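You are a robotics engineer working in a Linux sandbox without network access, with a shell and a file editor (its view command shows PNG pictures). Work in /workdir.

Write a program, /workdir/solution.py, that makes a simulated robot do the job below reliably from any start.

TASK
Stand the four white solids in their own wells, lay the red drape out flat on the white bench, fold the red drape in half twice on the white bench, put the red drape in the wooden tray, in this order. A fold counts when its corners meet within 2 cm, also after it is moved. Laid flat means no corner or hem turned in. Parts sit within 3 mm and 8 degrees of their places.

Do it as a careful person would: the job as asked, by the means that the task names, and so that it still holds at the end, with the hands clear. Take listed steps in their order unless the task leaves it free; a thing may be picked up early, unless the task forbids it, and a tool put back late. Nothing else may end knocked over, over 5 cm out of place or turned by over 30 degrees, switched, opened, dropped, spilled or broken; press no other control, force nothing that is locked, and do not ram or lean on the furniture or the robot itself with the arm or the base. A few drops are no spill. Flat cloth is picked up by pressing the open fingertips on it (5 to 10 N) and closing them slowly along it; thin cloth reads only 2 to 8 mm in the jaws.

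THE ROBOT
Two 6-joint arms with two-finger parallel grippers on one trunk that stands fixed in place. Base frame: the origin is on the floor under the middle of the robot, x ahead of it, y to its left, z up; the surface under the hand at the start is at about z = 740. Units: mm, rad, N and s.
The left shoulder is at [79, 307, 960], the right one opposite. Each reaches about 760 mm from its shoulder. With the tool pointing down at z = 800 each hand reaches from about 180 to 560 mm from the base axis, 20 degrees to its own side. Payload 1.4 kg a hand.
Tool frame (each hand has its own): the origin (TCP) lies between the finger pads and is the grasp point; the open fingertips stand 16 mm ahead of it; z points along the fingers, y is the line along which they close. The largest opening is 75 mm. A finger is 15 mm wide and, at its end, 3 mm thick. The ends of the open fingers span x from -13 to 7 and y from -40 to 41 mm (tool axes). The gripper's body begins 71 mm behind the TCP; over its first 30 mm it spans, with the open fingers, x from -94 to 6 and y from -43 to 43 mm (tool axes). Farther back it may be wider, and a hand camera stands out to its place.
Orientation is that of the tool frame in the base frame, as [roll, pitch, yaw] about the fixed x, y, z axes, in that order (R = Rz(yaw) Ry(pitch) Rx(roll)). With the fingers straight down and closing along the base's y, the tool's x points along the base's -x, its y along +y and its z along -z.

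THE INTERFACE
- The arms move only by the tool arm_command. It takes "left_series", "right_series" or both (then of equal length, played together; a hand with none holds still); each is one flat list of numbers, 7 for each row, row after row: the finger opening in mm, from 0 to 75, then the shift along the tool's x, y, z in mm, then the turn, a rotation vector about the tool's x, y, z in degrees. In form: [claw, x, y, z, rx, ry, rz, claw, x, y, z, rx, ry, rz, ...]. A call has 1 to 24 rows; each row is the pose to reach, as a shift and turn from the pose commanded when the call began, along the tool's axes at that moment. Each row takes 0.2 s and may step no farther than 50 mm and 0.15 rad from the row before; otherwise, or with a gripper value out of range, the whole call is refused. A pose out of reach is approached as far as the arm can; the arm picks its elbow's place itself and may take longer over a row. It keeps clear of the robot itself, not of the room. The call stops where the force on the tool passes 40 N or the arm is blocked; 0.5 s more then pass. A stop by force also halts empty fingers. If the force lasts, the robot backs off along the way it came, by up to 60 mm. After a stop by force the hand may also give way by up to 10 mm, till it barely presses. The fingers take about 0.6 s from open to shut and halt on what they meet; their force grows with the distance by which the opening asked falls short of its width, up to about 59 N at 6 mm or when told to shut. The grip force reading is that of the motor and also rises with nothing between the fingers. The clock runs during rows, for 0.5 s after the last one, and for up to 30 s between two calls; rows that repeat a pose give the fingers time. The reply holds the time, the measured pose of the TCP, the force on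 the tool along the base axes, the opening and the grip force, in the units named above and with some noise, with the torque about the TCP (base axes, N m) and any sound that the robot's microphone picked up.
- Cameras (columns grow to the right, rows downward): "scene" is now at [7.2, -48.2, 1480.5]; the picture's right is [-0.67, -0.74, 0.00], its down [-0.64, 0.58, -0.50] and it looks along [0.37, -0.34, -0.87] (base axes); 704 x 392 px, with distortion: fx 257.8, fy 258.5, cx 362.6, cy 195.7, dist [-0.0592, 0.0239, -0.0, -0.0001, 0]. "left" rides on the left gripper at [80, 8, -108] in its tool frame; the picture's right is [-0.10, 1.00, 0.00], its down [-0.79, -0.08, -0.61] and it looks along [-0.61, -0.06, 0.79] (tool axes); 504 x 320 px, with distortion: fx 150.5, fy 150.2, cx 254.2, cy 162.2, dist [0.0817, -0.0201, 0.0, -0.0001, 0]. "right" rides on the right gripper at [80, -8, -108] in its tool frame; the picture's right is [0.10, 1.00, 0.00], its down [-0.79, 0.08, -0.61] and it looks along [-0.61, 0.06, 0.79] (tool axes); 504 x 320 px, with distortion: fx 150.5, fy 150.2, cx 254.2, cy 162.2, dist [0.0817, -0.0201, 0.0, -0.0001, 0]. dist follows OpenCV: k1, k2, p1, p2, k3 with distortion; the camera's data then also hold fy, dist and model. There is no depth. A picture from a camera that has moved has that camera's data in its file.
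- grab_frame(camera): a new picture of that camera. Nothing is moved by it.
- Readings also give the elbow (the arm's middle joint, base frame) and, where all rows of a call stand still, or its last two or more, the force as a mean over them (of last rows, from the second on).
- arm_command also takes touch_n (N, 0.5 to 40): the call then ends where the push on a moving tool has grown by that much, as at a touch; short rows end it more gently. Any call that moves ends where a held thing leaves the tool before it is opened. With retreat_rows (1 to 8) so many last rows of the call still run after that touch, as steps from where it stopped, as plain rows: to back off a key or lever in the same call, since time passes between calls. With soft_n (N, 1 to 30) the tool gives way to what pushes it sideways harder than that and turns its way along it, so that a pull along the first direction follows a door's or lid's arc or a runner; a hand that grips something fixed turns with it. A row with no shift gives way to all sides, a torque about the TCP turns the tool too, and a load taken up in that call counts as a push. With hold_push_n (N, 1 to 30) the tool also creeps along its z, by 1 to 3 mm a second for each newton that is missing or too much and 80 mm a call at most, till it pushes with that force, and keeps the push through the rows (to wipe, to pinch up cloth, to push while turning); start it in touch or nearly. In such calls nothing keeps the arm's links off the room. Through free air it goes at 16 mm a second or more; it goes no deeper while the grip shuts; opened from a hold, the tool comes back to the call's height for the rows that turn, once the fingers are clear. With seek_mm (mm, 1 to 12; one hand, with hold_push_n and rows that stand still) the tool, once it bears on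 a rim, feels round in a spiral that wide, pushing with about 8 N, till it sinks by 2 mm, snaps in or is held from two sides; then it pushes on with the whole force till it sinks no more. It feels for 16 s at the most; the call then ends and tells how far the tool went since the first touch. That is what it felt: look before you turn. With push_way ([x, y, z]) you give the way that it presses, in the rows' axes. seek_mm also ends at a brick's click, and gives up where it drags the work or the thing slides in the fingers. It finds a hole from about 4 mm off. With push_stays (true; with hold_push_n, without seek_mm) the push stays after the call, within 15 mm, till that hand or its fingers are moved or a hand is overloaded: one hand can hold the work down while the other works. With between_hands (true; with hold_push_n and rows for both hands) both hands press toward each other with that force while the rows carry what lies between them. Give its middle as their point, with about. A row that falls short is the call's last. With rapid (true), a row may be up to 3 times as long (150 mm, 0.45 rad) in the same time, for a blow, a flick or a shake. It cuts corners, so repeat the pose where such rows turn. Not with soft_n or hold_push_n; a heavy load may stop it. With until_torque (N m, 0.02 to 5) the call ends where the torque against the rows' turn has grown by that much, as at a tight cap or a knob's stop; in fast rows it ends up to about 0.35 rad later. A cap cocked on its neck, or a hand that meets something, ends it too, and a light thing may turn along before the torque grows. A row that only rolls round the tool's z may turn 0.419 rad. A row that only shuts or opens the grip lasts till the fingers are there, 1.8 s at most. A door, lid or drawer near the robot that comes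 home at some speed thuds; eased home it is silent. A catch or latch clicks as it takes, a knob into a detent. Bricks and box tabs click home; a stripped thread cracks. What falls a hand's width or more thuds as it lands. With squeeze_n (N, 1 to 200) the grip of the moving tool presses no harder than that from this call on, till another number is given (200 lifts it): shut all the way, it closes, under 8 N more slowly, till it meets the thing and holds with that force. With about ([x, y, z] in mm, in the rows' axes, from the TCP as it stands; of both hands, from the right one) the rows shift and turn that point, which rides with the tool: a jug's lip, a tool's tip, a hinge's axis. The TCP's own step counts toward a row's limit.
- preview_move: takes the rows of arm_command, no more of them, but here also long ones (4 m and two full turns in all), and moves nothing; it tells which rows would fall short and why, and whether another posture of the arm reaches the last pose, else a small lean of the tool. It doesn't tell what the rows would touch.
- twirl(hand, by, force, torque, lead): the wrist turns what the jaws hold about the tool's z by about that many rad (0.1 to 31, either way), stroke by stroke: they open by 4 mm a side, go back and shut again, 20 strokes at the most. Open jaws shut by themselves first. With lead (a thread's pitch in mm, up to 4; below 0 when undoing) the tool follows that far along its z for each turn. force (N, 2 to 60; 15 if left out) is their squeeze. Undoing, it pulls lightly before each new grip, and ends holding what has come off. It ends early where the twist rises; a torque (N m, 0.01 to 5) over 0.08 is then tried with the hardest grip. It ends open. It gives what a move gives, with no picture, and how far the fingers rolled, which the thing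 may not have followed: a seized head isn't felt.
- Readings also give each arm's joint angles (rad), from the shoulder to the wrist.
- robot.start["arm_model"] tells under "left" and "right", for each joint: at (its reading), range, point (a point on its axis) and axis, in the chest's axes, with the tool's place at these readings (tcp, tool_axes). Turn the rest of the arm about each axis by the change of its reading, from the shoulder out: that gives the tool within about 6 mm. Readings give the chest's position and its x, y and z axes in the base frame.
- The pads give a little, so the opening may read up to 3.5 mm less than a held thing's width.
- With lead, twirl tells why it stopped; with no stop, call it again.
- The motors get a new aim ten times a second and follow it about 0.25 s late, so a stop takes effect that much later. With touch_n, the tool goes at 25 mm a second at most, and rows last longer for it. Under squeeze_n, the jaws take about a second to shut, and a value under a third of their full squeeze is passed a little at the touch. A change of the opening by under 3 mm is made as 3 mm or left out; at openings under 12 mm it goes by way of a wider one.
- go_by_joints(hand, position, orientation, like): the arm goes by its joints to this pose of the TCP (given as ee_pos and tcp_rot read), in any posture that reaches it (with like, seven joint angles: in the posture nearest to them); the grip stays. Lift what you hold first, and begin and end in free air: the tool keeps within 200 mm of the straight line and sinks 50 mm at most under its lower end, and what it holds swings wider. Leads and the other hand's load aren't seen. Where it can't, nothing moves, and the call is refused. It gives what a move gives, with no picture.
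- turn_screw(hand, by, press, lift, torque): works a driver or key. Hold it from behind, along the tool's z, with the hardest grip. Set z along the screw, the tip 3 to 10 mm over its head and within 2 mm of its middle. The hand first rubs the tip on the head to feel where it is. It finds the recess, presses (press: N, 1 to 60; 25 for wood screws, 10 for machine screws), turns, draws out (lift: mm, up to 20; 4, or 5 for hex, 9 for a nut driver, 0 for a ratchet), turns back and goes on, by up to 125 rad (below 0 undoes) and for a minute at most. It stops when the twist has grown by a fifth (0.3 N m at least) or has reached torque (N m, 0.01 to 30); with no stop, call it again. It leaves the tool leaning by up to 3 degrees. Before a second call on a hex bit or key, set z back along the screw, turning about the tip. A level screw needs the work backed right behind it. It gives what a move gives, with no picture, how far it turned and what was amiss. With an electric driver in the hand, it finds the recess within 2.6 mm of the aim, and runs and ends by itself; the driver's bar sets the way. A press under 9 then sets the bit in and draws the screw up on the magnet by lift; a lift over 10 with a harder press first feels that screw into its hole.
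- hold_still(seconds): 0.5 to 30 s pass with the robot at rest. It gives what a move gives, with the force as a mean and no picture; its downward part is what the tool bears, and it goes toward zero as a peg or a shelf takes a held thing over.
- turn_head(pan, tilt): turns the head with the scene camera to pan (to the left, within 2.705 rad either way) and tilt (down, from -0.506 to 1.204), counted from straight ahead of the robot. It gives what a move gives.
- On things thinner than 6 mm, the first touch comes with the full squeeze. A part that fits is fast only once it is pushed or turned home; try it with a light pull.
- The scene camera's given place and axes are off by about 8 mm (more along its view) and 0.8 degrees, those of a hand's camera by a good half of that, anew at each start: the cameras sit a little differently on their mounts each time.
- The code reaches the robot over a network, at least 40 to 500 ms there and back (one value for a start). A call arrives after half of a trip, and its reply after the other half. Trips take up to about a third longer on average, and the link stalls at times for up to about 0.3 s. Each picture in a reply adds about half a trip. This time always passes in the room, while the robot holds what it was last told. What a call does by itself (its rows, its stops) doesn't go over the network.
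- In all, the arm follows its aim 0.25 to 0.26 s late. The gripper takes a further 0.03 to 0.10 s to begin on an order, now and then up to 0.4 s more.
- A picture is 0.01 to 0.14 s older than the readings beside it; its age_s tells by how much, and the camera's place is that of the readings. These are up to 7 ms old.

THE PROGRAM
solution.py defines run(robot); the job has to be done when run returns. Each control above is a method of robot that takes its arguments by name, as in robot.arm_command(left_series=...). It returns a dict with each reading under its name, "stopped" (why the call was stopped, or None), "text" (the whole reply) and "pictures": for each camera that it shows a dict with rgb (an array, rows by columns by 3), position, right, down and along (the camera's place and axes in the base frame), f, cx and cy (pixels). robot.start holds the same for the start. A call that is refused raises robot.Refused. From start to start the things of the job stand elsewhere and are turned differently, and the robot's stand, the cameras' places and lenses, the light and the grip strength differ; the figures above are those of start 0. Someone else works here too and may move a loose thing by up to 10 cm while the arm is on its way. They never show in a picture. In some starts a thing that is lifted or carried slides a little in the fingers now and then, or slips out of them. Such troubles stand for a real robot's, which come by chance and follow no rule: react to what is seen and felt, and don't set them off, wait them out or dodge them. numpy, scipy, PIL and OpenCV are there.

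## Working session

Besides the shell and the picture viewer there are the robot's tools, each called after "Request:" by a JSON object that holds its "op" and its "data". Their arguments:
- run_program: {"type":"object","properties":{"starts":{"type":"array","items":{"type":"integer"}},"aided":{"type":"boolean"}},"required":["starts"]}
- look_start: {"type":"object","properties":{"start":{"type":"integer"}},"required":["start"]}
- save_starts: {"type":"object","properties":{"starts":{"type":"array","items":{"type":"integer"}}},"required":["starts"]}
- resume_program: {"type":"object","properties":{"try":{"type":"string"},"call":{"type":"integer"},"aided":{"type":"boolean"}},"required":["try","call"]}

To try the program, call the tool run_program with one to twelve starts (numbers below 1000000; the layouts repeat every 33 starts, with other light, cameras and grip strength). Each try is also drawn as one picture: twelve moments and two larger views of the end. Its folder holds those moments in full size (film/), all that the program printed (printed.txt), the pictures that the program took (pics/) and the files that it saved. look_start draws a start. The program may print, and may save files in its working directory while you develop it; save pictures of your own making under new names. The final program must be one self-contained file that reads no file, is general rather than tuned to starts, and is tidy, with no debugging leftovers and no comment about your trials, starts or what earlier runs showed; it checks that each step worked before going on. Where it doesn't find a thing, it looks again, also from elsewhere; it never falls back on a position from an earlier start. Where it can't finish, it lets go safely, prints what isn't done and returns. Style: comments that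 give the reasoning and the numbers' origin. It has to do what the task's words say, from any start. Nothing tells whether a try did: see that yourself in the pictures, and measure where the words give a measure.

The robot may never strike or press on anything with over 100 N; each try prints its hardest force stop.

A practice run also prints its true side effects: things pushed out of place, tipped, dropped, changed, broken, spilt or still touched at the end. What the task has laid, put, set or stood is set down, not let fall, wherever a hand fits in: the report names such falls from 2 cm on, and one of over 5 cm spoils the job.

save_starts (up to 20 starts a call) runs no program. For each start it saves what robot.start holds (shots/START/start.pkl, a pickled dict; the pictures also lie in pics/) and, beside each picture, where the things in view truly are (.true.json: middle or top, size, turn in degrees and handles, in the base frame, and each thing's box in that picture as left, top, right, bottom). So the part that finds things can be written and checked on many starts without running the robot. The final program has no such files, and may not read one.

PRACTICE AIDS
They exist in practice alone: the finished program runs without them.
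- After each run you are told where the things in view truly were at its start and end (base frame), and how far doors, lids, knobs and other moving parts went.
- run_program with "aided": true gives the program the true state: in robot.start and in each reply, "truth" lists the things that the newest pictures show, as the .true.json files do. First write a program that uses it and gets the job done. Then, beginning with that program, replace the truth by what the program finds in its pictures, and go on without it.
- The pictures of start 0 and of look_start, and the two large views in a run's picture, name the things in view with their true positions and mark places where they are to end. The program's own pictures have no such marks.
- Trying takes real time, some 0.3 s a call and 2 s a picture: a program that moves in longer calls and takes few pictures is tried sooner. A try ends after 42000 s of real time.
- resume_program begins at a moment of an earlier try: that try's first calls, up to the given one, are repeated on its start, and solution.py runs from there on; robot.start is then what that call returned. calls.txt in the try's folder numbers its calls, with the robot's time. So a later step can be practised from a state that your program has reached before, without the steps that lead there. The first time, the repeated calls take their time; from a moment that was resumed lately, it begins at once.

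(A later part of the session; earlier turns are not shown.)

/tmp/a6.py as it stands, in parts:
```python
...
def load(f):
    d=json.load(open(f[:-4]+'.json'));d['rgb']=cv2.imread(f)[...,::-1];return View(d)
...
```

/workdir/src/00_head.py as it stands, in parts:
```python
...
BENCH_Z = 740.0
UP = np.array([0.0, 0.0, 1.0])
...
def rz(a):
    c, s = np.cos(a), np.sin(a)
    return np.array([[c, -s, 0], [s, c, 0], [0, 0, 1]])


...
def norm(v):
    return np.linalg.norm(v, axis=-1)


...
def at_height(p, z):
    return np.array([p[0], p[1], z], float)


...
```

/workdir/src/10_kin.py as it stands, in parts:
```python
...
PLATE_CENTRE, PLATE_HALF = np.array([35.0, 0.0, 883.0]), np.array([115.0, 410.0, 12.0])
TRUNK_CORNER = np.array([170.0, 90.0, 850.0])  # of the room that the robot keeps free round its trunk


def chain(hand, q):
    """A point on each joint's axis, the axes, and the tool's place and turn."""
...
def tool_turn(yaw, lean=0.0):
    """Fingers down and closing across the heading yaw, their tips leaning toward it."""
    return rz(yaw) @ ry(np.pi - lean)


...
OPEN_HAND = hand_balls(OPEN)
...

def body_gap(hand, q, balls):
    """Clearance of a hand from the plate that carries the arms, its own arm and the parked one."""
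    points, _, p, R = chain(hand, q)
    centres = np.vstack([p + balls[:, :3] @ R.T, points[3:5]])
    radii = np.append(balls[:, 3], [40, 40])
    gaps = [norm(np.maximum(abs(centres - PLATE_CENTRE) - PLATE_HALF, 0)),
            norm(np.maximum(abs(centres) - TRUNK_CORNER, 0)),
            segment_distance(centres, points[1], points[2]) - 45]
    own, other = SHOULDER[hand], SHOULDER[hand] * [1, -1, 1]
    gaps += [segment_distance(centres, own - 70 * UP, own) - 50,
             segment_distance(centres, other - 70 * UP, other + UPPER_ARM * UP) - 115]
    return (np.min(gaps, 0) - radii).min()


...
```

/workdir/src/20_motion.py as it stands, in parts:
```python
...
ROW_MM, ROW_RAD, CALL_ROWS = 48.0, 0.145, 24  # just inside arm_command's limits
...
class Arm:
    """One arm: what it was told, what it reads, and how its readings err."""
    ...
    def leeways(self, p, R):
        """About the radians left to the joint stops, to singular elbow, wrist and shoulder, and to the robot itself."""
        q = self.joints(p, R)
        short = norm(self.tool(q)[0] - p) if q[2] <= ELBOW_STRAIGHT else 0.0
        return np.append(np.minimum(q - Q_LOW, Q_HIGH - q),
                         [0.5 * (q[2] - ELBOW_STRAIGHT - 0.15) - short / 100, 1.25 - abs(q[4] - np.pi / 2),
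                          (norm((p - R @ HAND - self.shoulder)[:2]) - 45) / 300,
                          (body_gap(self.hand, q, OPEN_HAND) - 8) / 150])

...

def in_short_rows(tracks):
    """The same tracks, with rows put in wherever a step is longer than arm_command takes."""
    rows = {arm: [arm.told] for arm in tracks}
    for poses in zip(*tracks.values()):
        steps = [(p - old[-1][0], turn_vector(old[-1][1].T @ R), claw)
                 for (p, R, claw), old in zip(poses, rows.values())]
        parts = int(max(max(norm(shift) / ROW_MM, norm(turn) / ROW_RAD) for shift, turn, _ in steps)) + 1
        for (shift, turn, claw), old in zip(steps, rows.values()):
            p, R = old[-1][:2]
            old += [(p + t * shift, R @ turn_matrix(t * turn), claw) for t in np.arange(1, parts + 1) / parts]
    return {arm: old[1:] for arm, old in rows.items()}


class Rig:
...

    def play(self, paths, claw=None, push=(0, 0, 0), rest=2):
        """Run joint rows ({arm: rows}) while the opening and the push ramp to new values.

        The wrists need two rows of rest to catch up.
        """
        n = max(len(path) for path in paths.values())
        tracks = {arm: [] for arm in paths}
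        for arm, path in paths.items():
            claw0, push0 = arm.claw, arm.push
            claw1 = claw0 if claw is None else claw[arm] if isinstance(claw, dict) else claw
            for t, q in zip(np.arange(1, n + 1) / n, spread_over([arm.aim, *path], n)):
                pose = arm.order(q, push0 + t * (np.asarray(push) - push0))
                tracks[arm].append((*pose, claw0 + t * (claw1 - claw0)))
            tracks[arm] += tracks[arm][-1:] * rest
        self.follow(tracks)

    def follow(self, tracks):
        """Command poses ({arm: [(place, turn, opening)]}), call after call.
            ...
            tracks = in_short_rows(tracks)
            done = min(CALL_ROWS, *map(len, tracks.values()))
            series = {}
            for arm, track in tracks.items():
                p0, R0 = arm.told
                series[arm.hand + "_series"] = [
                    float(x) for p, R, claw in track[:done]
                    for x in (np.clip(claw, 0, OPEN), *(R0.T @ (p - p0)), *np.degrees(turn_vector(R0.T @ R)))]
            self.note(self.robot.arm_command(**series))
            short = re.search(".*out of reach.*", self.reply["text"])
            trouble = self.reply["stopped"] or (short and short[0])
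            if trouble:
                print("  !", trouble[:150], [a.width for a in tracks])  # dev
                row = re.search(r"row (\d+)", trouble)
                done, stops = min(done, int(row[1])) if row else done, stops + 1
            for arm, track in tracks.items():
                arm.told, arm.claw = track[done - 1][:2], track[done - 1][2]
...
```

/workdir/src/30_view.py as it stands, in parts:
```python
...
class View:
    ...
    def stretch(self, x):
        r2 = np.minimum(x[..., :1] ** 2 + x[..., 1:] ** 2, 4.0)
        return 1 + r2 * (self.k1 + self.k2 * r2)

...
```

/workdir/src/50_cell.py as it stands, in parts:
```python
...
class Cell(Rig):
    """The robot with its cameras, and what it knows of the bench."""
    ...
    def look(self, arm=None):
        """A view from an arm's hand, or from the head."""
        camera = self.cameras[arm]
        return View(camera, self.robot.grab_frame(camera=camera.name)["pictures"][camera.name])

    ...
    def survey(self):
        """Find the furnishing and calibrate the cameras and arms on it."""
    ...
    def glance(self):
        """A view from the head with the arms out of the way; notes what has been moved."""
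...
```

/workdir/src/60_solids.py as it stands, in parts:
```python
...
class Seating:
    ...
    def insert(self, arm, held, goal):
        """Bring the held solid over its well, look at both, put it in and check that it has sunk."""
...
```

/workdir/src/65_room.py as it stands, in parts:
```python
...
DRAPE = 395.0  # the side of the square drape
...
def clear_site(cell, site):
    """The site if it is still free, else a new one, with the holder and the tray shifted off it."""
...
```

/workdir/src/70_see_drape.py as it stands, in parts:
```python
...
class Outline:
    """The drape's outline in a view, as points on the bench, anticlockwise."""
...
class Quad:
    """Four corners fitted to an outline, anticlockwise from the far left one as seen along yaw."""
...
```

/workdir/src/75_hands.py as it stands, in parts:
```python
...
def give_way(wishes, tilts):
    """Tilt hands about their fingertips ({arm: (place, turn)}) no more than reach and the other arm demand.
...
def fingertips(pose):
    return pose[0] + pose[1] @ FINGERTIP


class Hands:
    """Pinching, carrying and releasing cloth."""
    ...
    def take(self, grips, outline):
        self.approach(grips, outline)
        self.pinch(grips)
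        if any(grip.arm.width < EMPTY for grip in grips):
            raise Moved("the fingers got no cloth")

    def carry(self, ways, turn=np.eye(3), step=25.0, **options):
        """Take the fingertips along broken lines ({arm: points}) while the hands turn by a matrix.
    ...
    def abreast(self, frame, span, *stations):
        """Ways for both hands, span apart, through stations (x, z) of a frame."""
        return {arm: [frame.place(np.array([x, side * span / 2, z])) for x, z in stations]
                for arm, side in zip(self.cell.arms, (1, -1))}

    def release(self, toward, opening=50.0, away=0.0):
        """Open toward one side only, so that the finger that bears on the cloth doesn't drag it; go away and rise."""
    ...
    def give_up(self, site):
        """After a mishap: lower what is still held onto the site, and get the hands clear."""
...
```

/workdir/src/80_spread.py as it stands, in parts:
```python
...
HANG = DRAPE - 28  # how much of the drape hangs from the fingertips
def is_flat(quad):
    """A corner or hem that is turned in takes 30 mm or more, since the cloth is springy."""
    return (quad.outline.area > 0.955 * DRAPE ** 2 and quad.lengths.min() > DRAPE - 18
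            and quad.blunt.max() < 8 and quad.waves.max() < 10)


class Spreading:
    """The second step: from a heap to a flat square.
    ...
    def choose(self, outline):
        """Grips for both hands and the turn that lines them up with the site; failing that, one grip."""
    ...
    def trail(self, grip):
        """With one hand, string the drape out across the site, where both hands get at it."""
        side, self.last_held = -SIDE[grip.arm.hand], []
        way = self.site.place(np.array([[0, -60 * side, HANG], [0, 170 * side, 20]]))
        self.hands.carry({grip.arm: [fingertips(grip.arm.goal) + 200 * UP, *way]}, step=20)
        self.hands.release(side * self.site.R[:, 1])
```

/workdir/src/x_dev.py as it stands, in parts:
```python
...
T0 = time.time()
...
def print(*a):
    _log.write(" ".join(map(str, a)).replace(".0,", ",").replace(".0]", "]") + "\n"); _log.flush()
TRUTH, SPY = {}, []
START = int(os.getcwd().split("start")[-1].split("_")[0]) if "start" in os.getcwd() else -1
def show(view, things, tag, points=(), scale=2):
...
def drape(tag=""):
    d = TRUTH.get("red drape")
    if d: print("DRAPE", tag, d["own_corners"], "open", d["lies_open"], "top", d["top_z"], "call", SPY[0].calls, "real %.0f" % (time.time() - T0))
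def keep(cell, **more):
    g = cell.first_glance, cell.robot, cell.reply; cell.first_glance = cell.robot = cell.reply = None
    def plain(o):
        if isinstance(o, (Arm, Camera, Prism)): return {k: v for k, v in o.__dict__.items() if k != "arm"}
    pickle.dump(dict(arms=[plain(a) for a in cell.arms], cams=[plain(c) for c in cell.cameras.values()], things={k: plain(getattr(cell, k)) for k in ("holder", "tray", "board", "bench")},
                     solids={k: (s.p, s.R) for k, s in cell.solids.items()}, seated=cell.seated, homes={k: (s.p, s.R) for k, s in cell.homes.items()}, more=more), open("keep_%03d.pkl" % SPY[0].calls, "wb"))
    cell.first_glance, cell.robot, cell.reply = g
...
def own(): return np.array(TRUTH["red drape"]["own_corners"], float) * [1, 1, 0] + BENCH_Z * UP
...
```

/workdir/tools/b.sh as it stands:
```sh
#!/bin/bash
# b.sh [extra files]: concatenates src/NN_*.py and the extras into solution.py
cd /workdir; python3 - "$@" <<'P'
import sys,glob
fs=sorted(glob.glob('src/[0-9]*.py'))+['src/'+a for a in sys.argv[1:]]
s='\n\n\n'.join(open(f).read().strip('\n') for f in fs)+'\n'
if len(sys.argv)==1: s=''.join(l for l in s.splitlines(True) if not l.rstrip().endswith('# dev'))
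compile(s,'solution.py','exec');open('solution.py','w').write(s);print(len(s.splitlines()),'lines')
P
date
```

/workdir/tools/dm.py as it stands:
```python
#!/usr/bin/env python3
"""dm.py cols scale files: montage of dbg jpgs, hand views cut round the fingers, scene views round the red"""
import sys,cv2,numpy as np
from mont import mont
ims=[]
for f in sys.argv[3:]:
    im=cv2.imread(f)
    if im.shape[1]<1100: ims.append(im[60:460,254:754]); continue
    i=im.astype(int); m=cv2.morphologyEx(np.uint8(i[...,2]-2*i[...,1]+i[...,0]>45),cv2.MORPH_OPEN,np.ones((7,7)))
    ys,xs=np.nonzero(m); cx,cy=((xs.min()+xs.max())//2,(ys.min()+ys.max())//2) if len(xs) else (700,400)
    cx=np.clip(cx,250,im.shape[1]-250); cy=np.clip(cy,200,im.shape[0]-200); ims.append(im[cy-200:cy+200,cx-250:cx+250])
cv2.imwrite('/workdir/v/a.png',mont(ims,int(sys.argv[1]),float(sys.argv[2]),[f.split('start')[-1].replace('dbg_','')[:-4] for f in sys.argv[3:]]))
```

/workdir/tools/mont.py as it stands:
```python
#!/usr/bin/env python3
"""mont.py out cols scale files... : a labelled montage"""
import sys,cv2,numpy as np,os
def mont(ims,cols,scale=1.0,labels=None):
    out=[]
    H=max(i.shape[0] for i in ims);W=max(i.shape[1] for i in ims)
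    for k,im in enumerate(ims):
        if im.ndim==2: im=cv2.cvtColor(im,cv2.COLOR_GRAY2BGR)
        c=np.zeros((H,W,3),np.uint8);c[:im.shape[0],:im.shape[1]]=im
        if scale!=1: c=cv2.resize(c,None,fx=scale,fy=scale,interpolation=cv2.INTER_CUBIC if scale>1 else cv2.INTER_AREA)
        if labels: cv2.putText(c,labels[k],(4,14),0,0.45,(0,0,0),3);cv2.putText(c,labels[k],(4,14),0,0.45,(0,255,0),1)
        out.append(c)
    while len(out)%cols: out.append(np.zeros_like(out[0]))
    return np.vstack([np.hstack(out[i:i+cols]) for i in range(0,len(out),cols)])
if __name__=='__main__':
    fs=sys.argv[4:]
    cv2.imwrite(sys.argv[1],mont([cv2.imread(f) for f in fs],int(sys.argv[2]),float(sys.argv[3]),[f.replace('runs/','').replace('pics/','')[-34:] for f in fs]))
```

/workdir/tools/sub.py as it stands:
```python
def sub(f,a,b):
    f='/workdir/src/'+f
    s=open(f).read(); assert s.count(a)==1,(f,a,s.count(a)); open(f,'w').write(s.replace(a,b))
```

```bash
cd /workdir && cat tools/sub.py tools/cells.py && mv src/x_body.py old/ && python3 - <<'E'
import sys; sys.path.insert(0,'tools')
from sub import sub
sub('10_kin.py','''TRUNK_CORNER = np.array([170.0, 90.0, 850.0])  # of the room that the robot keeps free round its trunk
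''','''# The room that the robot keeps free round its beam, as preview_move tells it.
BEAM_CENTRE, BEAM_HALF = np.array([30.0, 0.0, 825.0]), np.array([136.0, 437.0, 40.0])
''')
sub('10_kin.py','''            norm(np.maximum(abs(centres) - TRUNK_CORNER, 0)),
''','''            norm(np.maximum(abs(centres - BEAM_CENTRE) - BEAM_HALF, 0)),
''')
sub('10_kin.py','''def body_gap(hand, q, balls):
    """Clearance of a hand from the plate that carries the arms, its own arm and the parked one."""
    points, _, p, R = chain(hand, q)
''','''def body_gap(hand, q):
    """Clearance of a hand from the plate that carries the arms, its own arm and the parked one."""
    points, _, p, R = chain(hand, q)
    balls = np.vstack([OPEN_HAND, [(-79, 42, -64, 22), (-79, -42, -64, 22)]])  # with the fingers' roots
''')
sub('20_motion.py','''(body_gap(self.hand, q, OPEN_HAND) - 8) / 150])''','''(body_gap(self.hand, q - self.offset) - 10) / 150])''')
E
grep -n "body_gap" src/*.py
cat > /tmp/f1.py <<'E'
import sys; sys.path.insert(0,'/workdir/tools')
from lib import *
st=pickle.load(open('shots/0/start.pkl','rb')); L=Arm('left',st)
def t(p,yaw=0):
    x=np.zeros(3)
    for k in range(4): x,j,l=give_way({L:(np.array(p,float),tool_turn(yaw))},x)
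    return "%3.0f,%3.0f/%.2f"%(*np.degrees(x[:2]),l)
for z,xs in ((1120,(170,190,210,230,250,280,560,600,630,660,690,720)),(760,(190,210,230,250,280,560,600,630,660,690))):
  print(z,xs)
  for y in (-140,-60,40,120,200,250,300,350,450):
    print("%4d"%y,*[t((x,y,z)) for x in xs])
S=pickle.load(open('tools/sites.pkl','rb')); print(type(S), list(S.items())[:2] if isinstance(S,dict) else S[:2])
E
python3 /tmp/f1.py
```

```text
def sub(f,a,b):
    f='/workdir/src/'+f
    s=open(f).read(); assert s.count(a)==1,(f,a,s.count(a)); open(f,'w').write(s.replace(a,b))
"""cell_of(layout): a Cell with the true furnishing and the solids seated; draw(cells): plan pictures"""
exec(open('/workdir/tools/lib.py').read())
KNOWN=pickle.load(open('/workdir/tools/known.pkl','rb'))
KNOWN[4]['parts board']=dict(centre=[559,122,747],yaw=45)
for s,y in ((8,240),(13,140),(14,140),(15,140),(28,240)): KNOWN[s]['white bench']=dict(top=[496,y,740],yaw=90)
class R0: pass
class _S: calls=0
SPY=[_S]
def cell_of(s):
    r=R0(); r.start=pickle.load(open(f'/workdir/shots/{s}/start.pkl','rb')); c=Cell(r); T=KNOWN[s]
    f=lambda sh,n: sh.at(at_height(T[n]['centre'],sh.p[2]),rz(np.radians(T[n]['yaw'])))
    c.holder,c.tray,c.board=f(HOLDER,'wooden holder'),f(TRAY,'wooden tray'),f(BOARD,'parts board')
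    b=T['white bench']; c.bench=BENCH.at(b['top'],rz(np.radians(b['yaw']-90)))
    for sh in SOLIDS: c.solids[sh.name]=seated_pose(sh,c.holder); c.seated.add(sh.name)
    return c
def plan_picture(c,extra=(),lines=(),k=0.3):
    im=np.full((int(1150*k),int(1700*k),3),255,np.uint8)
    px=lambda P: np.int32(np.c_[(850-np.reshape(P,(-1,3))[:,1])*k,(1000-np.reshape(P,(-1,3))[:,0])*k])
    box=lambda t,col,w=1: cv2.polylines(im,[px(t.place(t.corners[:t.sides]))],True,col,w,cv2.LINE_AA)
    cv2.fillPoly(im,[px([[-80,-410,0],[150,-410,0],[150,410,0],[-80,410,0]])],(220,220,220))
    for t,col in ((c.bench,(0,0,0)),(c.holder,(0,140,220)),(c.tray,(0,140,220)),(c.board,(220,100,0))): box(t,col)
    for t,col in extra: box(t,col)
    for P in lines: cv2.polylines(im,[px(P)],False,(200,0,200),1,cv2.LINE_AA)
    return im
src/10_kin.py:94:def body_gap(hand, q):
src/20_motion.py:82:                          (body_gap(self.hand, q - self.offset) - 10) / 150])
1120 (170, 190, 210, 230, 250, 280, 560, 600, 630, 660, 690, 720)
-140 -28,-12/0.00 -27,-17/0.00 -30,-10/0.00 -30,-12/0.00 -30,-14/0.00 -32,-16/0.00 -46,-50/0.00 -49,-56/0.00 -48,-65/0.00 -50,-73/0.00 -54,-86/0.01 -72,-80/0.30
 -60 -25, -8/0.00 -25, -9/0.00 -25,-11/0.00 -25,-13/0.00 -25,-14/0.00 -24,-17/0.00 -36,-47/0.00 -39,-52/0.00 -39,-59/0.00 -39,-65/0.00 -42,-72/0.00 -43,-82/0.01
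  40 -25,-11/0.00 -24,-13/0.00 -23,-15/0.00 -22,-15/0.00 -21,-17/0.00 -20,-18/0.00 -31,-41/0.00 -30,-49/0.00 -29,-55/0.00 -27,-61/0.00 -28,-67/0.00 -32,-73/0.00
 120 -26,-19/0.00 -24,-20/0.00 -22,-20/0.00 -21,-21/0.00 -19,-21/0.00 -17,-22/0.00 -16,-44/0.00 -17,-50/0.00 -28,-51/0.00 -18,-60/0.00 -17,-66/0.00 -18,-72/0.00
 200 -21,-34/0.04 -20,-33/0.00 -18,-32/0.00 -15,-30/0.00 -14,-29/0.00 -12,-28/0.00  -9,-43/0.00  -9,-49/0.00 -10,-54/0.00 -10,-59/0.00 -10,-64/0.00  -9,-70/0.00
 250 -12,-38/0.13 -11,-38/0.07 -10,-38/0.01  -9,-36/0.00  -8,-33/0.00  -6,-31/0.00  -4,-43/0.00  -4,-49/0.00  -4,-54/0.00  -4,-58/0.00  -5,-64/0.00  -4,-69/0.00
 300  -0,-40/0.16   0,-40/0.09  -0,-40/0.03   0,-38/0.00  -0,-35/0.00   0,-32/0.00   0,-42/0.00   0,-49/0.00   0,-53/0.00   1,-58/0.00   1,-63/0.00   1,-69/0.00
 350  11,-38/0.13  10,-38/0.07  10,-38/0.01   9,-36/0.00   8,-33/0.00   6,-31/0.00   4,-43/0.00   5,-49/0.00   4,-54/0.00   5,-58/0.00   5,-64/0.00   5,-69/0.00
 450  26,-24/0.00  23,-24/0.00  21,-24/0.00  19,-24/0.00  18,-24/0.00  16,-24/0.00  13,-43/0.00  14,-50/0.00  36,-46/0.00  14,-59/0.00  14,-65/0.00  16,-71/0.00
760 (190, 210, 230, 250, 280, 560, 600, 630, 660, 690)
-140   0,  0/0.34   0,  0/0.34   0,  0/0.34  -1, 14/0.00   0,  4/0.00 -24,-31/0.00 -28,-39/0.00 -31,-46/0.00 -34,-55/0.00 -43,-71/0.08
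 -60   0,  0/0.34   0,  0/0.34   0,  0/0.34   0, 14/0.00   0,  4/0.00 -15,-24/0.00 -19,-31/0.00 -21,-37/0.00 -24,-44/0.00 -26,-52/0.00
  40   0,  0/0.34   0,  0/0.34   0,  0/0.34   0, 14/0.00   0,  4/0.00  -7,-16/0.00 -10,-23/0.00 -12,-29/0.00 -14,-35/0.00 -16,-42/0.00
 120   0,  0/0.34   0,  0/0.34   0,  0/0.34   0, 14/0.00   0,  4/0.00  -3,-10/0.00  -6,-18/0.00  -7,-24/0.00  -9,-31/0.00 -10,-37/0.00
 200   0,  0/0.34   0,  0/0.34   0,  0/0.34   0, 14/0.00   0,  4/0.00  -1, -6/0.00  -3,-15/0.00  -3,-21/0.00  -4,-28/0.00  -5,-34/0.00
 250   0,  0/0.34   0,  0/0.34   0,  0/0.34   0, 14/0.00   0,  4/0.00  -0, -5/0.00  -1,-13/0.00  -1,-20/0.00  -2,-27/0.00  -2,-33/0.00
 300   0, 35/0.00   0,  0/0.34   0,  0/0.34   0, 14/0.00   0,  4/0.00   0, -4/0.00   0,-13/0.00   0,-20/0.00   0,-26/0.00   0,-33/0.00
 350   0,  0/0.34   0,  0/0.34   0,  0/0.34   0, 14/0.00   0,  4/0.00   0, -5/0.00   1,-13/0.00   1,-20/0.00   2,-27/0.00   2,-33/0.00
 450  -5, 10/0.02  -8,  5/0.00  -8,  5/0.00  -6,  8/0.00  -1,  3/0.00   2, -8/0.00   4,-17/0.00   6,-23/0.00   7,-29/0.00   8,-36/0.00
<class 'dict'> [(0, (array([ 410., -250.,  740.]), array([[ 1.  , -0.09,  0.  ],
       [ 0.09,  1.  ,  0.  ],
       [ 0.  ,  0.  ,  1.  ]]), [(array([721., -84., 754.]), array([[ 0.97,  0.24,  0.  ],
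       [-0.24,  0.97,  0.  ],
       [ 0.  ,  0.  ,  1.  ]])), (array([   6., -458.,  756.]), array([[-0.71,  0.71,  0.  ],
       [-0.71, -0.71,  0.  ],
       [ 0.  ,  0.  ,  1.  ]]))])), (1, (array([430., 150., 740.]), array([[ 1.  ,  0.09,  0.  ],
       [-0.09,  1.  ,  0.  ],
       [ 0.  ,  0.  ,  1.  ]]), [(array([511., 524., 754.]), array([[ 0.64, -0.77,  0.  ],
       [ 0.77,  0.64,  0.  ],
       [ 0.  ,  0.  ,  1.  ]])), (array([ 326., -211.,  756.]), array([[-0.09,  1.  ,  0.  ],
       [-1.  , -0.09,  0.  ],
       [ 0.  ,  0.  ,  1.  ]]))]))]
```

```bash
cd /workdir && python3 - <<'E'
import sys; sys.path.insert(0,'tools')
from sub import sub
sub('10_kin.py','''    gaps = [norm(np.maximum(abs(centres - PLATE_CENTRE) - PLATE_HALF, 0)),
            norm(np.maximum(abs(centres - BEAM_CENTRE) - BEAM_HALF, 0)),
''','''    gaps = [box_distance(centres - PLATE_CENTRE, PLATE_HALF), box_distance(centres - BEAM_CENTRE, BEAM_HALF),
''')
sub('10_kin.py','''def body_gap(hand, q):''','''def box_distance(points, half):
    beyond = abs(points) - half
    return norm(np.maximum(beyond, 0)) + np.minimum(beyond.max(-1), 0)


def body_gap(hand, q):''')
sub('20_motion.py','''def in_short_rows(tracks):''','''def in_short_rows(tracks, rapid):''')
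sub('20_motion.py','''        parts = int(max(max(norm(shift) / ROW_MM, norm(turn) / ROW_RAD) for shift, turn, _ in steps)) + 1
''','''        longest = max(max(norm(shift) / ROW_MM, norm(turn) / ROW_RAD) for shift, turn, _ in steps)
        parts = int(longest / (3 if rapid else 1)) + 1
''')
sub('20_motion.py','''push=(0, 0, 0), rest=2):''','''push=(0, 0, 0), rest=2, rapid=False):''')
sub('20_motion.py','''        self.follow(tracks)

    def follow(self, tracks):''','''        self.follow(tracks, rapid)

    def follow(self, tracks, rapid):''')
sub('20_motion.py','''in_short_rows(tracks)
''','''in_short_rows(tracks, rapid)
''')
sub('20_motion.py','''arm_command(**series))''','''arm_command(rapid=rapid, **series))''')
E
cat > src/x_lay.py <<'E'
HIDDEN_X, PINCH_REACH = 240.0, 715.0


def label(p):
    d = norm(own() - at_height(p, BENCH_Z)); return int(d.argmin()), round(float(d.min()))


def main(robot):
    c = Cell(robot); c.survey(); c.chance = rng = np.random.default_rng(START); h = Hands(c); s = Spreading(h)
    for cycle in range(12):
        if time.time() - T0 > 1500: break
        c.glance(); s.site = site = clear_site(c, s.site)
        o = Outline(c.glance()); drape("spread"); keep(c, site=(site.p, site.R)); show(o.view, [], "spread")
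        flat = is_flat(Quad(o, site.yaw)); print("FLAT", flat)
        def rel(): return ((np.array(TRUTH["red drape"]["own_corners"]) - site.p) @ site.R).round()
        try:
            grips, turn = s.choose(o); s.take(grips, o)
            if len(grips) == 1: s.trail(*grips); continue
            span = norm(fingertips(c.left.pose) - fingertips(c.right.pose))
            h.carry({arm: [fingertips(arm.goal) + 120 * UP] for arm in c.arms}, rest=0)
            h.carry(h.abreast(site, span, (-100, HANG + 45)), rz(turn), step=35)
            span = h.stretch(560)
            ids = [label(fingertips(a.pose)) for a in c.arms]; hi = np.argsort(-rel()[:, 2]); true = rel()[hi[1], 2] > HANG + 10 and span < 400
            for k in range(3 if true else 1):
                kind = rng.choice(["slow", "fast", "rapid"])
                h.carry(h.abreast(site, span, (-100, HANG + 45), (-225, HANG + 22)), step=30, rest=8)
                low = sorted(np.argsort(rel()[:, 2])[:2], key=lambda i: -rel()[i, 1]); top = sorted(set(range(4)) - set(low), key=lambda i: -rel()[i, 1])
                hang = rel()
                if k == 0: show(c.look(), [], "hang")
                w = min(span, DRAPE)
                if kind == "rapid":
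                    h.carry(h.abreast(site, w, (-80, HANG - 50), (125, 70)), step=95, rapid=True, rest=0)
                    h.carry(h.abreast(site, w, (160, 35), (170, 14)), step=15)
                else: h.carry(h.abreast(site, w, (-160, HANG - 20), (160, 35), (170, 14)), step=20 if kind == "slow" else 42)
                print("LAY", kind, true, "span %.0f" % span, "hang", *hang[low], "->", *rel()[low], "held", *rel()[top]); show(c.look(), [], "laid")
            s.last_held = [fingertips(arm.goal) for arm in c.arms]
            style = rng.choice(["open", "comb"])
            h.release(site.R[:, 0]) if style == "open" else h.release(site.R[:, 0], 24, 35 * site.R[:, 0])
            print("REL", style, true, *rel()[top])
        except Failed as e:
            print("FAILED", e); h.give_up(site)
E
tools/b.sh x_dev.py x_lay.py
```

```text
2615 lines
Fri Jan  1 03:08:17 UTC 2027
```

Request:
{"op": "run_program", "data": {"starts": [1,3,13,21,23,28], "aided": true}}

```text
start 1: the program ran to its end; ended at 632 s after 270 calls; force stops 0; side effects: none; picture: runs/065_start1/film.png
truly, at the start (base frame, mm): wooden holder middle [511.0, 524.0, 752.0], turned 50.0 degrees; white cube middle [234.0, 455.0, 770.0], turned -93.0 degrees; white cylinder middle [388.0, 456.0, 764.0], turned -86.0 degrees; white six-sided prism middle [321.0, 588.0, 776.0], turned -102.0 degrees; white ball middle [238.0, 539.0, 774.0], turned -93.0 degrees; red drape middle [443.0, 166.0, 758.0], its own corners [[483.0, 195.0, 740.0], [377.0, 268.0, 745.0], [440.0, 133.0, 741.0], [558.0, 116.0, 741.0]], 23% lying open; drape tray top [326.0, -211.0, 745.0], turned -95.0 degrees; parts board middle [276.0, 494.0, 747.0], turned -93.0 degrees; wooden tray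 middle [326.0, -211.0, 754.0], turned -95.0 degrees
truly, at the end (base frame, mm): wooden holder middle [511.0, 524.0, 752.0], turned 50.0 degrees; white cube middle [234.0, 455.0, 770.0], turned -93.0 degrees; white cylinder middle [388.0, 456.0, 764.0], turned -86.0 degrees; white six-sided prism middle [321.0, 588.0, 776.0], turned -102.0 degrees; white ball middle [238.0, 539.0, 774.0], turned -93.0 degrees; red drape middle [526.0, 156.0, 741.0], its own corners [[663.0, -52.0, 743.0], [322.0, -16.0, 741.0], [353.0, 368.0, 741.0], [685.0, 322.0, 752.0]], 91% lying open; white bench top [496.0, 190.0, 740.0], turned 90.0 degrees; drape tray top [326.0, -224.0, 745.0], turned -95.0 degrees; wooden tray middle [326.0, -224.0, 754.0], turned -95.0 degrees

start 3: the program ran to its end; ended at 713 s after 309 calls; force stops 0; side effects: none; picture: runs/065_start3/film.png
truly, at the start (base frame, mm): wooden holder middle [518.0, 488.0, 752.0], turned 123.0 degrees; white cube middle [228.0, 381.0, 770.0], turned -77.0 degrees; white cylinder middle [336.0, 376.0, 783.0], turned 109.0 degrees; white six-sided prism middle [278.0, 503.0, 779.0], turned -68.0 degrees; white ball middle [209.0, 463.0, 774.0], turned -77.0 degrees; red drape middle [380.0, 122.0, 759.0], its own corners [[412.0, 154.0, 741.0], [303.0, 226.0, 741.0], [370.0, 54.0, 741.0], [491.0, 42.0, 741.0]], 25% lying open; white bench top [496.0, 140.0, 740.0], turned 90.0 degrees; drape tray top [343.0, -281.0, 745.0], turned -92.0 degrees; parts board middle [257.0, 431.0, 747.0], turned -77.0 degrees; wooden tray middle [343.0, -281.0, 754.0], turned -92.0 degrees
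truly, at the end (base frame, mm): wooden holder middle [518.0, 488.0, 752.0], turned 123.0 degrees; white cube middle [228.0, 381.0, 770.0], turned -77.0 degrees; white cylinder middle [336.0, 376.0, 783.0], turned 109.0 degrees; white six-sided prism middle [278.0, 503.0, 779.0], turned -68.0 degrees; white ball middle [209.0, 463.0, 774.0], turned -77.0 degrees; red drape middle [482.0, 87.0, 742.0], its own corners [[303.0, -53.0, 740.0], [308.0, 278.0, 755.0], [634.0, 267.0, 743.0], [658.0, -28.0, 757.0]], 83% lying open; white bench top [496.0, 140.0, 740.0], turned 90.0 degrees; drape tray top [343.0, -281.0, 745.0], turned -92.0 degrees; wooden tray middle [343.0, -281.0, 754.0], turned -92.0 degrees

start 13: the program ran to its end; ended at 144 s after 71 calls; force stops 0; side effects: drape tray was pushed out of place; picture: runs/065_start13/film.png
truly, at the start (base frame, mm): wooden holder middle [520.0, 469.0, 752.0], turned -16.0 degrees; white cube middle [220.0, 420.0, 770.0], turned -90.0 degrees; white cylinder middle [300.0, 421.0, 783.0], turned -90.0 degrees; white six-sided prism middle [321.0, 556.0, 776.0], turned -94.0 degrees; white ball middle [219.0, 504.0, 774.0], turned -90.0 degrees; red drape middle [450.0, 168.0, 758.0], its own corners [[489.0, 214.0, 741.0], [359.0, 281.0, 741.0], [456.0, 122.0, 743.0], [552.0, 99.0, 741.0]], 24% lying open; drape tray top [337.0, -213.0, 745.0], turned -81.0 degrees; parts board middle [259.0, 462.0, 747.0], turned -90.0 degrees; wooden tray middle [337.0, -213.0, 754.0], turned -81.0 degrees
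truly, at the end (base frame, mm): wooden holder middle [520.0, 469.0, 752.0], turned -16.0 degrees; white cube middle [220.0, 420.0, 770.0], turned -90.0 degrees; white cylinder middle [300.0, 421.0, 783.0], turned -90.0 degrees; white six-sided prism middle [321.0, 556.0, 776.0], turned -94.0 degrees; white ball middle [219.0, 504.0, 774.0], turned -90.0 degrees; red drape middle [450.0, 168.0, 758.0], its own corners [[489.0, 214.0, 741.0], [359.0, 281.0, 741.0], [456.0, 122.0, 743.0], [552.0, 99.0, 741.0]], 24% lying open; white bench top [496.0, 140.0, 740.0], turned 90.0 degrees; drape tray top [341.0, -264.0, 745.0], turned -80.0 degrees; parts board middle [259.0, 462.0, 747.0], turned -90.0 degrees

start 21: the program ran to its end; ended at 661 s after 298 calls; force stops 0; side effects: drape tray was pushed out of place; picture: runs/065_start21/film.png
truly, at the start (base frame, mm): wooden holder middle [526.0, 472.0, 752.0], turned -5.0 degrees; white cube middle [250.0, 425.0, 770.0], turned -76.0 degrees; white cylinder middle [328.0, 444.0, 783.0], turned -76.0 degrees; white six-sided prism middle [300.0, 514.0, 779.0], turned -121.0 degrees; white ball middle [230.0, 506.0, 774.0], turned -76.0 degrees; red drape middle [376.0, 95.0, 760.0], its own corners [[393.0, 128.0, 741.0], [284.0, 193.0, 741.0], [386.0, 21.0, 741.0], [491.0, 45.0, 741.0]], 23% lying open; white bench top [496.0, 140.0, 740.0], turned 90.0 degrees; drape tray top [385.0, -135.0, 745.0], turned -86.0 degrees; parts board middle [279.0, 475.0, 747.0], turned -76.0 degrees; wooden tray middle [385.0, -135.0, 754.0], turned -86.0 degrees
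truly, at the end (base frame, mm): wooden holder middle [526.0, 472.0, 752.0], turned -5.0 degrees; white cube middle [250.0, 425.0, 770.0], turned -76.0 degrees; white cylinder middle [328.0, 444.0, 783.0], turned -76.0 degrees; white six-sided prism middle [300.0, 514.0, 779.0], turned -121.0 degrees; white ball middle [230.0, 506.0, 774.0], turned -76.0 degrees; red drape middle [495.0, 117.0, 743.0], its own corners [[300.0, 300.0, 742.0], [664.0, 288.0, 764.0], [609.0, -27.0, 752.0], [337.0, -82.0, 752.0]], 86% lying open; white bench top [496.0, 140.0, 740.0], turned 90.0 degrees; drape tray top [391.0, -254.0, 745.0], turned -86.0 degrees; wooden tray middle [391.0, -254.0, 754.0], turned -86.0 degrees; parts board middle [279.0, 475.0, 747.0], turned -76.0 degrees

start 23: the program ran to its end; ended at 622 s after 296 calls; force stops 1, the hardest at 40 N; side effects: drape tray was pushed out of place; picture: runs/065_start23/film.png
truly, at the start (base frame, mm): wooden holder middle [517.0, 447.0, 752.0], turned 69.0 degrees; white cube middle [240.0, 467.0, 770.0], turned -31.0 degrees; white cylinder middle [323.0, 466.0, 783.0], turned -126.0 degrees; white six-sided prism middle [340.0, 559.0, 779.0], turned -58.0 degrees; white ball middle [235.0, 555.0, 774.0], turned -98.0 degrees; red drape middle [447.0, 237.0, 757.0], its own corners [[488.0, 272.0, 741.0], [378.0, 354.0, 741.0], [435.0, 191.0, 741.0], [576.0, 165.0, 741.0]], 25% lying open; white bench top [496.0, 190.0, 740.0], turned 90.0 degrees; drape tray top [411.0, -214.0, 745.0], turned -92.0 degrees; parts board middle [269.0, 508.0, 747.0], turned -98.0 degrees; wooden tray middle [411.0, -214.0, 754.0], turned -92.0 degrees
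truly, at the end (base frame, mm): wooden holder middle [516.0, 447.0, 752.0], turned 69.0 degrees; white cube middle [240.0, 467.0, 770.0], turned -31.0 degrees; white cylinder middle [323.0, 466.0, 783.0], turned -126.0 degrees; white six-sided prism middle [340.0, 559.0, 779.0], turned -58.0 degrees; white ball middle [235.0, 555.0, 774.0], turned -98.0 degrees; red drape middle [537.0, 117.0, 743.0], its own corners [[315.0, -29.0, 741.0], [611.0, -92.0, 756.0], [646.0, 283.0, 743.0], [430.0, 289.0, 744.0]], 78% lying open; white bench top [496.0, 190.0, 740.0], turned 90.0 degrees; drape tray top [414.0, -283.0, 745.0], turned -93.0 degrees; wooden tray middle [414.0, -283.0, 754.0], turned -93.0 degrees

start 28: the program ran to its end; ended at 199 s after 91 calls; force stops 2, the hardest at 40 N; side effects: drape tray was pushed out of place; drape is still touched; picture: runs/065_start28/film.png
truly, at the start (base frame, mm): wooden holder middle [498.0, 574.0, 752.0], turned 113.0 degrees; white cube middle [210.0, 527.0, 770.0], turned -96.0 degrees; white cylinder middle [292.0, 491.0, 783.0], turned -55.0 degrees; white six-sided prism middle [298.0, 639.0, 779.0], turned 33.0 degrees; white ball middle [219.0, 610.0, 774.0], turned -96.0 degrees; red drape middle [466.0, 222.0, 759.0], its own corners [[489.0, 257.0, 740.0], [386.0, 327.0, 741.0], [464.0, 165.0, 741.0], [574.0, 140.0, 741.0]], 22% lying open; drape tray top [325.0, -75.0, 745.0], turned -89.0 degrees; parts board middle [254.0, 564.0, 747.0], turned -96.0 degrees; wooden tray middle [325.0, -75.0, 754.0], turned -89.0 degrees
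truly, at the end (base frame, mm): wooden holder middle [498.0, 574.0, 752.0], turned 113.0 degrees; white cube middle [210.0, 527.0, 770.0], turned -96.0 degrees; white cylinder middle [292.0, 491.0, 783.0], turned -55.0 degrees; white six-sided prism middle [298.0, 639.0, 779.0], turned 33.0 degrees; white ball middle [219.0, 610.0, 774.0], turned -96.0 degrees; red drape middle [473.0, 231.0, 755.0], its own corners [[495.0, 274.0, 741.0], [401.0, 334.0, 756.0], [473.0, 201.0, 750.0], [575.0, 134.0, 741.0]], 18% lying open; white bench top [496.0, 240.0, 740.0], turned 90.0 degrees; parts board middle [254.0, 564.0, 747.0], turned -96.0 degrees; wooden tray middle [311.0, -176.0, 754.0], turned -90.0 degrees
```

```bash
cd /workdir; for s in 1 3 13 21 23 28; do echo "=== $s"; grep "^LAY\|^REL\|^FAILED\|^site\|Error\|FLAT True\|  !" runs/065_start$s/log.txt | sed 's/\. / /g; s/\.\]/]/g; s/  */ /g' | cut -c1-170; done
```

```text
=== 1
site [490 150] -5 0.05 1 [array([0., 0]), array([ 0 , -17.3])]
LAY rapid True span 319 hang [-238 92 80] [-173 -217 236] -> [-112 93 1] [ 81 -216 1] held [199 118 11] [ 202 -158 1]
LAY slow True span 319 hang [-253 91 80] [-202 -241 234] -> [-144 99 1] [ 55 -198 1] held [199 119 2] [ 200 -162 1]
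LAY rapid True span 319 hang [-252 95 81] [-208 -240 231] -> [-108 96 1] [ 80 -204 1] held [189 113 8] [ 202 -156 1]
REL open True [203 150 1] [ 214 -169 1]
LAY fast True span 381 hang [-216 115 30] [-166 -214 110] -> [-180 117 1] [ -28 -212 1] held [163 184 13] [ 163 -179 1]
LAY slow True span 381 hang [-223 116 29] [-179 -214 108] -> [-179 118 1] [ -86 -246 1] held [163 185 13] [ 155 -174 1]
LAY fast True span 381 hang [-224 116 29] [-186 -218 107] -> [-182 118 1] [ -44 -215 3] held [161 185 13] [ 136 -186 1]
REL open True [142 184 10] [ 138 -187 1]
LAY slow True span 348 hang [-176 128 35] [-222 -151 9] -> [-97 143 3] [-198 -143 3] held [157 145 27] [ 168 -173 19]
LAY fast True span 348 hang [-170 132 37] [-223 -151 7] -> [-165 121 2] [-198 -152 3] held [161 147 30] [ 169 -172 21]
LAY fast True span 348 hang [-179 125 36] [-226 -151 8] -> [-165 115 2] [-196 -155 3] held [162 146 33] [ 170 -173 22]
REL comb True [233 151 1] [ 208 -176 4]
LAY slow True span 366 hang [-263 160 20] [-270 -206 44] -> [-196 176 4] [-171 -210 1] held [162 185 22] [ 178 -175 15]
LAY slow True span 366 hang [-255 164 18] [-238 -209 39] -> [-193 178 4] [-173 -210 1] held [166 184 25] [ 176 -176 12]
LAY rapid True span 366 hang [-253 165 18] [-234 -210 42] -> [-206 171 4] [-174 -218 1] held [163 185 18] [ 171 -179 3]
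REL comb True [202 191 1] [ 215 -188 16]
LAY rapid True span 362 hang [-232 168 15] [-244 -210 48] -> [-209 170 1] [-189 -213 1] held [163 189 25] [ 161 -182 16]
LAY slow True span 362 hang [-219 171 15] [-201 -206 39] -> [-210 173 1] [-190 -212 1] held [162 189 24] [ 161 -181 17]
LAY fast True span 362 hang [-229 169 16] [-218 -213 38] -> [-207 169 1] [-186 -217 1] held [163 187 25] [ 163 -181 20]
REL open True [175 190 1] [ 188 -186 13]
LAY slow True span 359 hang [-272 201 34] [-211 -169 41] -> [-183 198 1] [-165 -181 1] held [169 191 12] [ 169 -182 5]
LAY fast True span 359 hang [-278 199 38] [-219 -173 38] -> [-185 193 4] [-166 -190 1] held [167 190 10] [ 169 -181 8]
LAY rapid True span 359 hang [-265 201 36] [-202 -170 38] -> [-178 202 1] [-168 -182 1] held [169 190 9] [ 166 -184 1]
REL comb True [179 188 12] [ 190 -186 3]
=== 3
site [470 110] 0 0.00 1 [array([0., 0]), array([0., 0])]
LAY slow False span 348 hang [-216 216 160] [-217 -167 117] -> [-48 222 1] [ -64 -172 1] held [170 187 9] [ 118 -153 1]
REL comb False [195 199 8] [ 120 -150 1]
LAY rapid True span 370 hang [-253 183 15] [-233 -187 12] -> [-203 191 8] [-179 -191 1] held [167 195 23] [ 170 -192 31]
LAY slow True span 370 hang [-233 184 10] [-227 -193 17] -> [-198 204 4] [-176 -180 1] held [169 195 23] [ 165 -194 21]
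LAY fast True span 370 hang [-229 189 13] [-215 -190 17] -> [-208 193 3] [-173 -189 1] held [164 197 24] [ 166 -191 28]
REL comb True [193 194 3] [ 192 -191 10]
LAY rapid True span 354 hang [-217 177 29] [-246 -203 46] -> [-187 159 1] [-151 -230 6] held [168 179 3] [ 170 -174 8]
LAY fast True span 354 hang [-212 177 29] [-227 -209 42] -> [-185 161 1] [-150 -228 6] held [174 182 9] [ 170 -175 18]
LAY rapid True span 354 hang [-208 177 31] [-224 -208 49] -> [-192 160 1] [-157 -230 6] held [166 181 2] [ 168 -175 7]
REL comb True [147 182 4] [ 179 -186 2]
 ! stopped in row 4 (left hand): the held thing left the tool; the commanded pose is now the measured one [0, 1.6]
LAY fast True span 378 hang [-226 199 34] [-236 -167 22] -> [-156 203 1] [-201 -172 1] held [171 188 14] [ 169 -188 26]
LAY rapid True span 378 hang [-216 201 35] [-222 -171 18] -> [-156 204 1] [-204 -170 1] held [171 187 14] [ 165 -192 21]
LAY slow True span 378 hang [-215 201 35] [-222 -173 16] -> [-160 202 1] [-207 -172 1] held [168 187 12] [ 165 -189 22]
REL open True [182 184 14] [ 180 -198 1]
LAY rapid True span 358 hang [-235 170 29] [-228 -193 38] -> [-183 176 5] [-171 -210 1] held [176 176 9] [ 174 -176 14]
LAY rapid True span 358 hang [-228 169 26] [-216 -198 36] -> [-180 180 4] [-174 -207 1] held [177 174 9] [ 173 -177 16]
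LAY fast True span 358 hang [-232 170 28] [-215 -199 38] -> [-182 186 2] [-181 -202 1] held [176 176 9] [ 169 -177 11]
REL open True [162 174 8] [ 158 -205 2]
LAY rapid True span 370 hang [-226 192 60] [-223 -176 38] -> [-155 184 1] [-167 -199 1] held [167 190 14] [ 165 -188 10]
LAY slow True span 370 hang [-227 203 64] [-219 -171 38] -> [-141 177 1] [-168 -197 1] held [165 189 6] [ 171 -188 18]
LAY fast True span 370 hang [-228 202 58] [-220 -174 36] -> [-140 177 1] [-170 -195 1] held [169 187 10] [ 171 -184 19]
REL open True [166 188 4] [ 129 -191 2]
LAY fast True span 300 hang [-231 162 36] [-209 -160 22] -> [-181 147 17] [-187 -174 1] held [168 159 11] [ 153 -138 23]
LAY rapid True span 300 hang [-227 160 36] [-189 -174 23] -> [-171 150 15] [-172 -174 1] held [173 160 15] [ 151 -138 19]
LAY rapid True span 300 hang [-230 164 34] [-187 -167 22] -> [-176 161 16] [-168 -163 0] held [172 161 16] [ 154 -138 26]
REL comb True [164 157 3] [ 188 -138 17]
=== 13
site [490 140] -5 0.18 1 [array([0., 0]), array([ 0., -52])]
 ! left hand out of reach, approached as far as the arm can: row 21 (row 21: the arm would meet the other arm; short by 9.0 mm and 0.017 rad) [57.1, 57.5]
FAILED left hand out of reach, approached as far as the arm can: row 21 (row 21: the arm would meet the other arm; short by 9.0 mm and 0.017 rad)
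 ! right hand out of reach, approached as far as the arm can: row 1 (row 1: the arm would meet the other arm; short by 4.0 mm and 0.0 rad) [57.1, 57.5]
=== 21
site [470 140] 0 0.40 1 [array([0., 0]), array([ 0 , -121.3])]
 ! stopped in row 6 (right hand): the arm was blocked; the commanded pose is now the measured one [2, 2]
LAY rapid False span 352 hang [-223 214 163] [-222 -171 134] -> [ -7 211 1] [ 5 -181 12] held [163 163 56] [ 122 -137 8]
REL open False [152 203 20] [ 120 -139 2]
LAY rapid True span 363 hang [-234 185 29] [-244 -190 24] -> [-171 183 3] [-173 -202 1] held [168 190 11] [ 162 -185 38]
LAY slow True span 363 hang [-231 185 29] [-228 -194 25] -> [-178 199 3] [-194 -185 1] held [169 192 14] [ 155 -183 27]
LAY rapid True span 363 hang [-231 185 28] [-231 -196 24] -> [-183 177 2] [-175 -210 1] held [168 192 10] [ 159 -183 37]
REL open True [160 185 7] [ 150 -183 25]
LAY slow True span 360 hang [-234 172 14] [-217 -200 37] -> [-159 174 1] [-156 -207 15] held [141 180 15] [ 172 -190 14]
LAY rapid True span 360 hang [-220 178 12] [-212 -203 37] -> [-175 148 1] [-140 -231 16] held [143 158 3] [ 171 -190 14]
LAY rapid True span 360 hang [-220 177 10] [-217 -207 36] -> [-177 155 1] [-151 -225 18] held [141 157 3] [ 169 -191 12]
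REL open True [143 152 19] [ 215 -195 11]
 ! right hand out of reach, approached as far as the arm can: row 14 (row 14: joint 4 at its end (1 is at the shoulder); short by 4.0 mm and 0.07 rad) [2, 1.7]
FAILED right hand out of reach, approached as far as the arm can: row 14 (row 14: joint 4 at its end (1 is at the shoulder); short by 4.0 mm and 0.07 rad)
 ! stopped in row 6 (right hand): the arm was blocked; the commanded pose is now the measured one [1.7, 2]
LAY rapid False span 473 hang [-245 16 139] [-221 -89 224] -> [-55 14 19] [ 23 -98 1] held [166 210 10] [ 137 -235 17]
REL open False [153 233 4] [ 123 -243 18]
LAY rapid True span 291 hang [-242 183 27] [-181 -179 60] -> [-187 153 1] [ -96 -211 1] held [157 158 36] [ 150 -143 37]
LAY rapid True span 291 hang [-237 184 29] [-175 -183 62] -> [-192 151 1] [ -99 -212 1] held [155 157 35] [ 152 -144 36]
LAY rapid True span 291 hang [-235 186 27] [-176 -182 61] -> [-188 150 1] [ -97 -215 1] held [157 158 35] [ 151 -143 35]
REL open True [159 165 32] [ 148 -156 29]
LAY slow True span 328 hang [-215 151 21] [-218 -217 65] -> [-179 143 4] [-114 -229 1] held [165 166 19] [ 167 -156 11]
LAY fast True span 328 hang [-221 157 22] [-220 -216 61] -> [-172 131 3] [-112 -244 13] held [170 164 24] [ 173 -158 15]
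LAY slow True span 328 hang [-223 157 22] [-221 -217 61] -> [-177 154 2] [-135 -227 13] held [167 166 20] [ 161 -158 5]
REL open True [194 148 24] [ 139 -167 12]
=== 23
site [490 110] -5 0.20 1 [array([0., 0]), array([ 0 , -69.3])]
 ! stopped in row 4 (right hand): the force on the tool passed its limit at 40 N (the readings are from after the stop) (hand on the other arm); the comm [56.9, 58.7]
FAILED stopped in row 4 (right hand): the force on the tool passed its limit at 40 N (the readings are from after the stop) (hand on the other arm); the commanded pose is
LAY slow True span 355 hang [-225 95 50] [-290 -190 141] -> [-170 77 4] [ -56 -125 10] held [169 165 6] [ 195 -186 1]
LAY rapid True span 355 hang [-231 95 50] [-283 -185 139] -> [-146 105 4] [ 11 -247 2] held [172 169 13] [ 206 -181 1]
LAY rapid True span 355 hang [-244 94 49] [-284 -197 137] -> [-148 108 4] [ 12 -244 2] held [168 168 8] [ 216 -184 1]
REL open True [204 186 1] [ 225 -176 1]
 ! stopped in row 18 (left hand): the arm was blocked; the commanded pose is now the measured one [1.4, 1.8]
LAY fast True span 351 hang [-236 178 24] [-248 -196 23] -> [-113 224 20] [-176 -147 2] held [150 170 9] [ 168 -180 9]
 ! stopped in row 6 (left hand): the arm was blocked; the commanded pose is now the measured one [1.4, 1.8]
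LAY rapid True span 351 hang [-220 169 13] [-235 -207 23] -> [-158 189 20] [-185 -186 2] held [156 174 13] [ 167 -184 9]
 ! stopped in row 6 (left hand): the arm was blocked; the commanded pose is now the measured one [1.4, 1.8]
LAY rapid True span 351 hang [-222 169 11] [-238 -207 21] -> [-160 190 20] [-185 -188 2] held [156 176 12] [ 168 -184 10]
REL open True [157 186 15] [ 147 -191 6]
 ! stopped in row 6 (left hand): the arm was blocked; the commanded pose is now the measured one [1.8, 1.8]
LAY rapid True span 326 hang [-207 152 42] [-178 -133 56] -> [-138 198 1] [-161 -122 1] held [158 167 12] [ 158 -162 29]
 ! stopped in row 6 (left hand): the arm was blocked; the commanded pose is now the measured one [1.8, 1.8]
LAY rapid True span 326 hang [-197 158 31] [-241 -113 35] -> [-129 210 1] [-163 -81 1] held [164 166 19] [ 162 -160 37]
 ! stopped in row 6 (left hand): the arm was blocked; the commanded pose is now the measured one [1.8, 1.8]
LAY rapid True span 326 hang [-193 155 28] [-242 -110 37] -> [-137 205 1] [-165 -85 1] held [163 165 19] [ 163 -160 37]
REL open True [159 170 2] [ 152 -162 34]
 ! stopped in row 6 (left hand): the arm was blocked; the commanded pose is now the measured one [1.8, 4]
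LAY rapid True span 309 hang [-220 191 56] [-213 -140 29] -> [-132 207 1] [-160 -165 25] held [159 157 19] [ 161 -135 26]
LAY slow True span 309 hang [-210 183 45] [-213 -160 33] -> [-156 185 1] [-156 -188 25] held [154 160 9] [ 164 -133 26]
LAY slow True span 309 hang [-211 181 44] [-208 -161 34] -> [-156 184 1] [-157 -191 23] held [156 160 10] [ 164 -133 29]
REL comb True [173 158 6] [ 194 -133 6]
LAY slow True span 370 hang [-205 171 84] [-206 -157 45] -> [-86 199 4] [-135 -150 1] held [163 183 23] [ 155 -195 26]
 ! stopped in row 6 (left hand): the arm was blocked; the commanded pose is now the measured one [1.8, 1.8]
LAY rapid True span 370 hang [-208 180 69] [-195 -163 50] -> [-71 196 1] [-151 -158 1] held [153 181 9] [ 160 -196 31]
 ! stopped in row 6 (left hand): the arm was blocked; the commanded pose is now the measured one [1.8, 1.8]
LAY rapid True span 370 hang [-213 173 70] [-208 -177 42] -> [-75 173 4] [-162 -154 1] held [155 180 13] [ 159 -197 30]
REL open True [140 186 3] [ 138 -191 16]
=== 28
site [480 200] -5 0.45 1 [array([0., 0]), array([ -17.3, -104 ])]
 ! stopped in row 5 (left hand): the held thing left the tool; the commanded pose is now the measured one [0]
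FAILED the drape has slipped from the fingers
 ! stopped in row 6 (right hand): the force on the tool passed its limit at 40 N (the readings are from after the stop); the commanded pose is now the me [40.1]
 ! stopped in row 7 (right hand): the force on the tool passed its limit at 40 N (the readings are from after the stop); the commanded pose is now the me [58.4]
```

```bash
cd /workdir; python3 tools/dm.py 5 0.75 $(ls runs/065_start3/*spread.jpg | tail -5) $(ls runs/065_start3/*hang.jpg | tail -5) $(ls runs/065_start1/*spread.jpg | tail -5) $(ls runs/065_start1/*hang.jpg | tail -5); ls runs/065_start3/pics | grep "png" | grep "left\|right" | tail -12
```

```text
113_left.png
114_right.png
153_left.png
154_right.png
190_left.png
191_right.png
238_left.png
239_right.png
275_left.png
276_right.png
317_left.png
318_right.png
```

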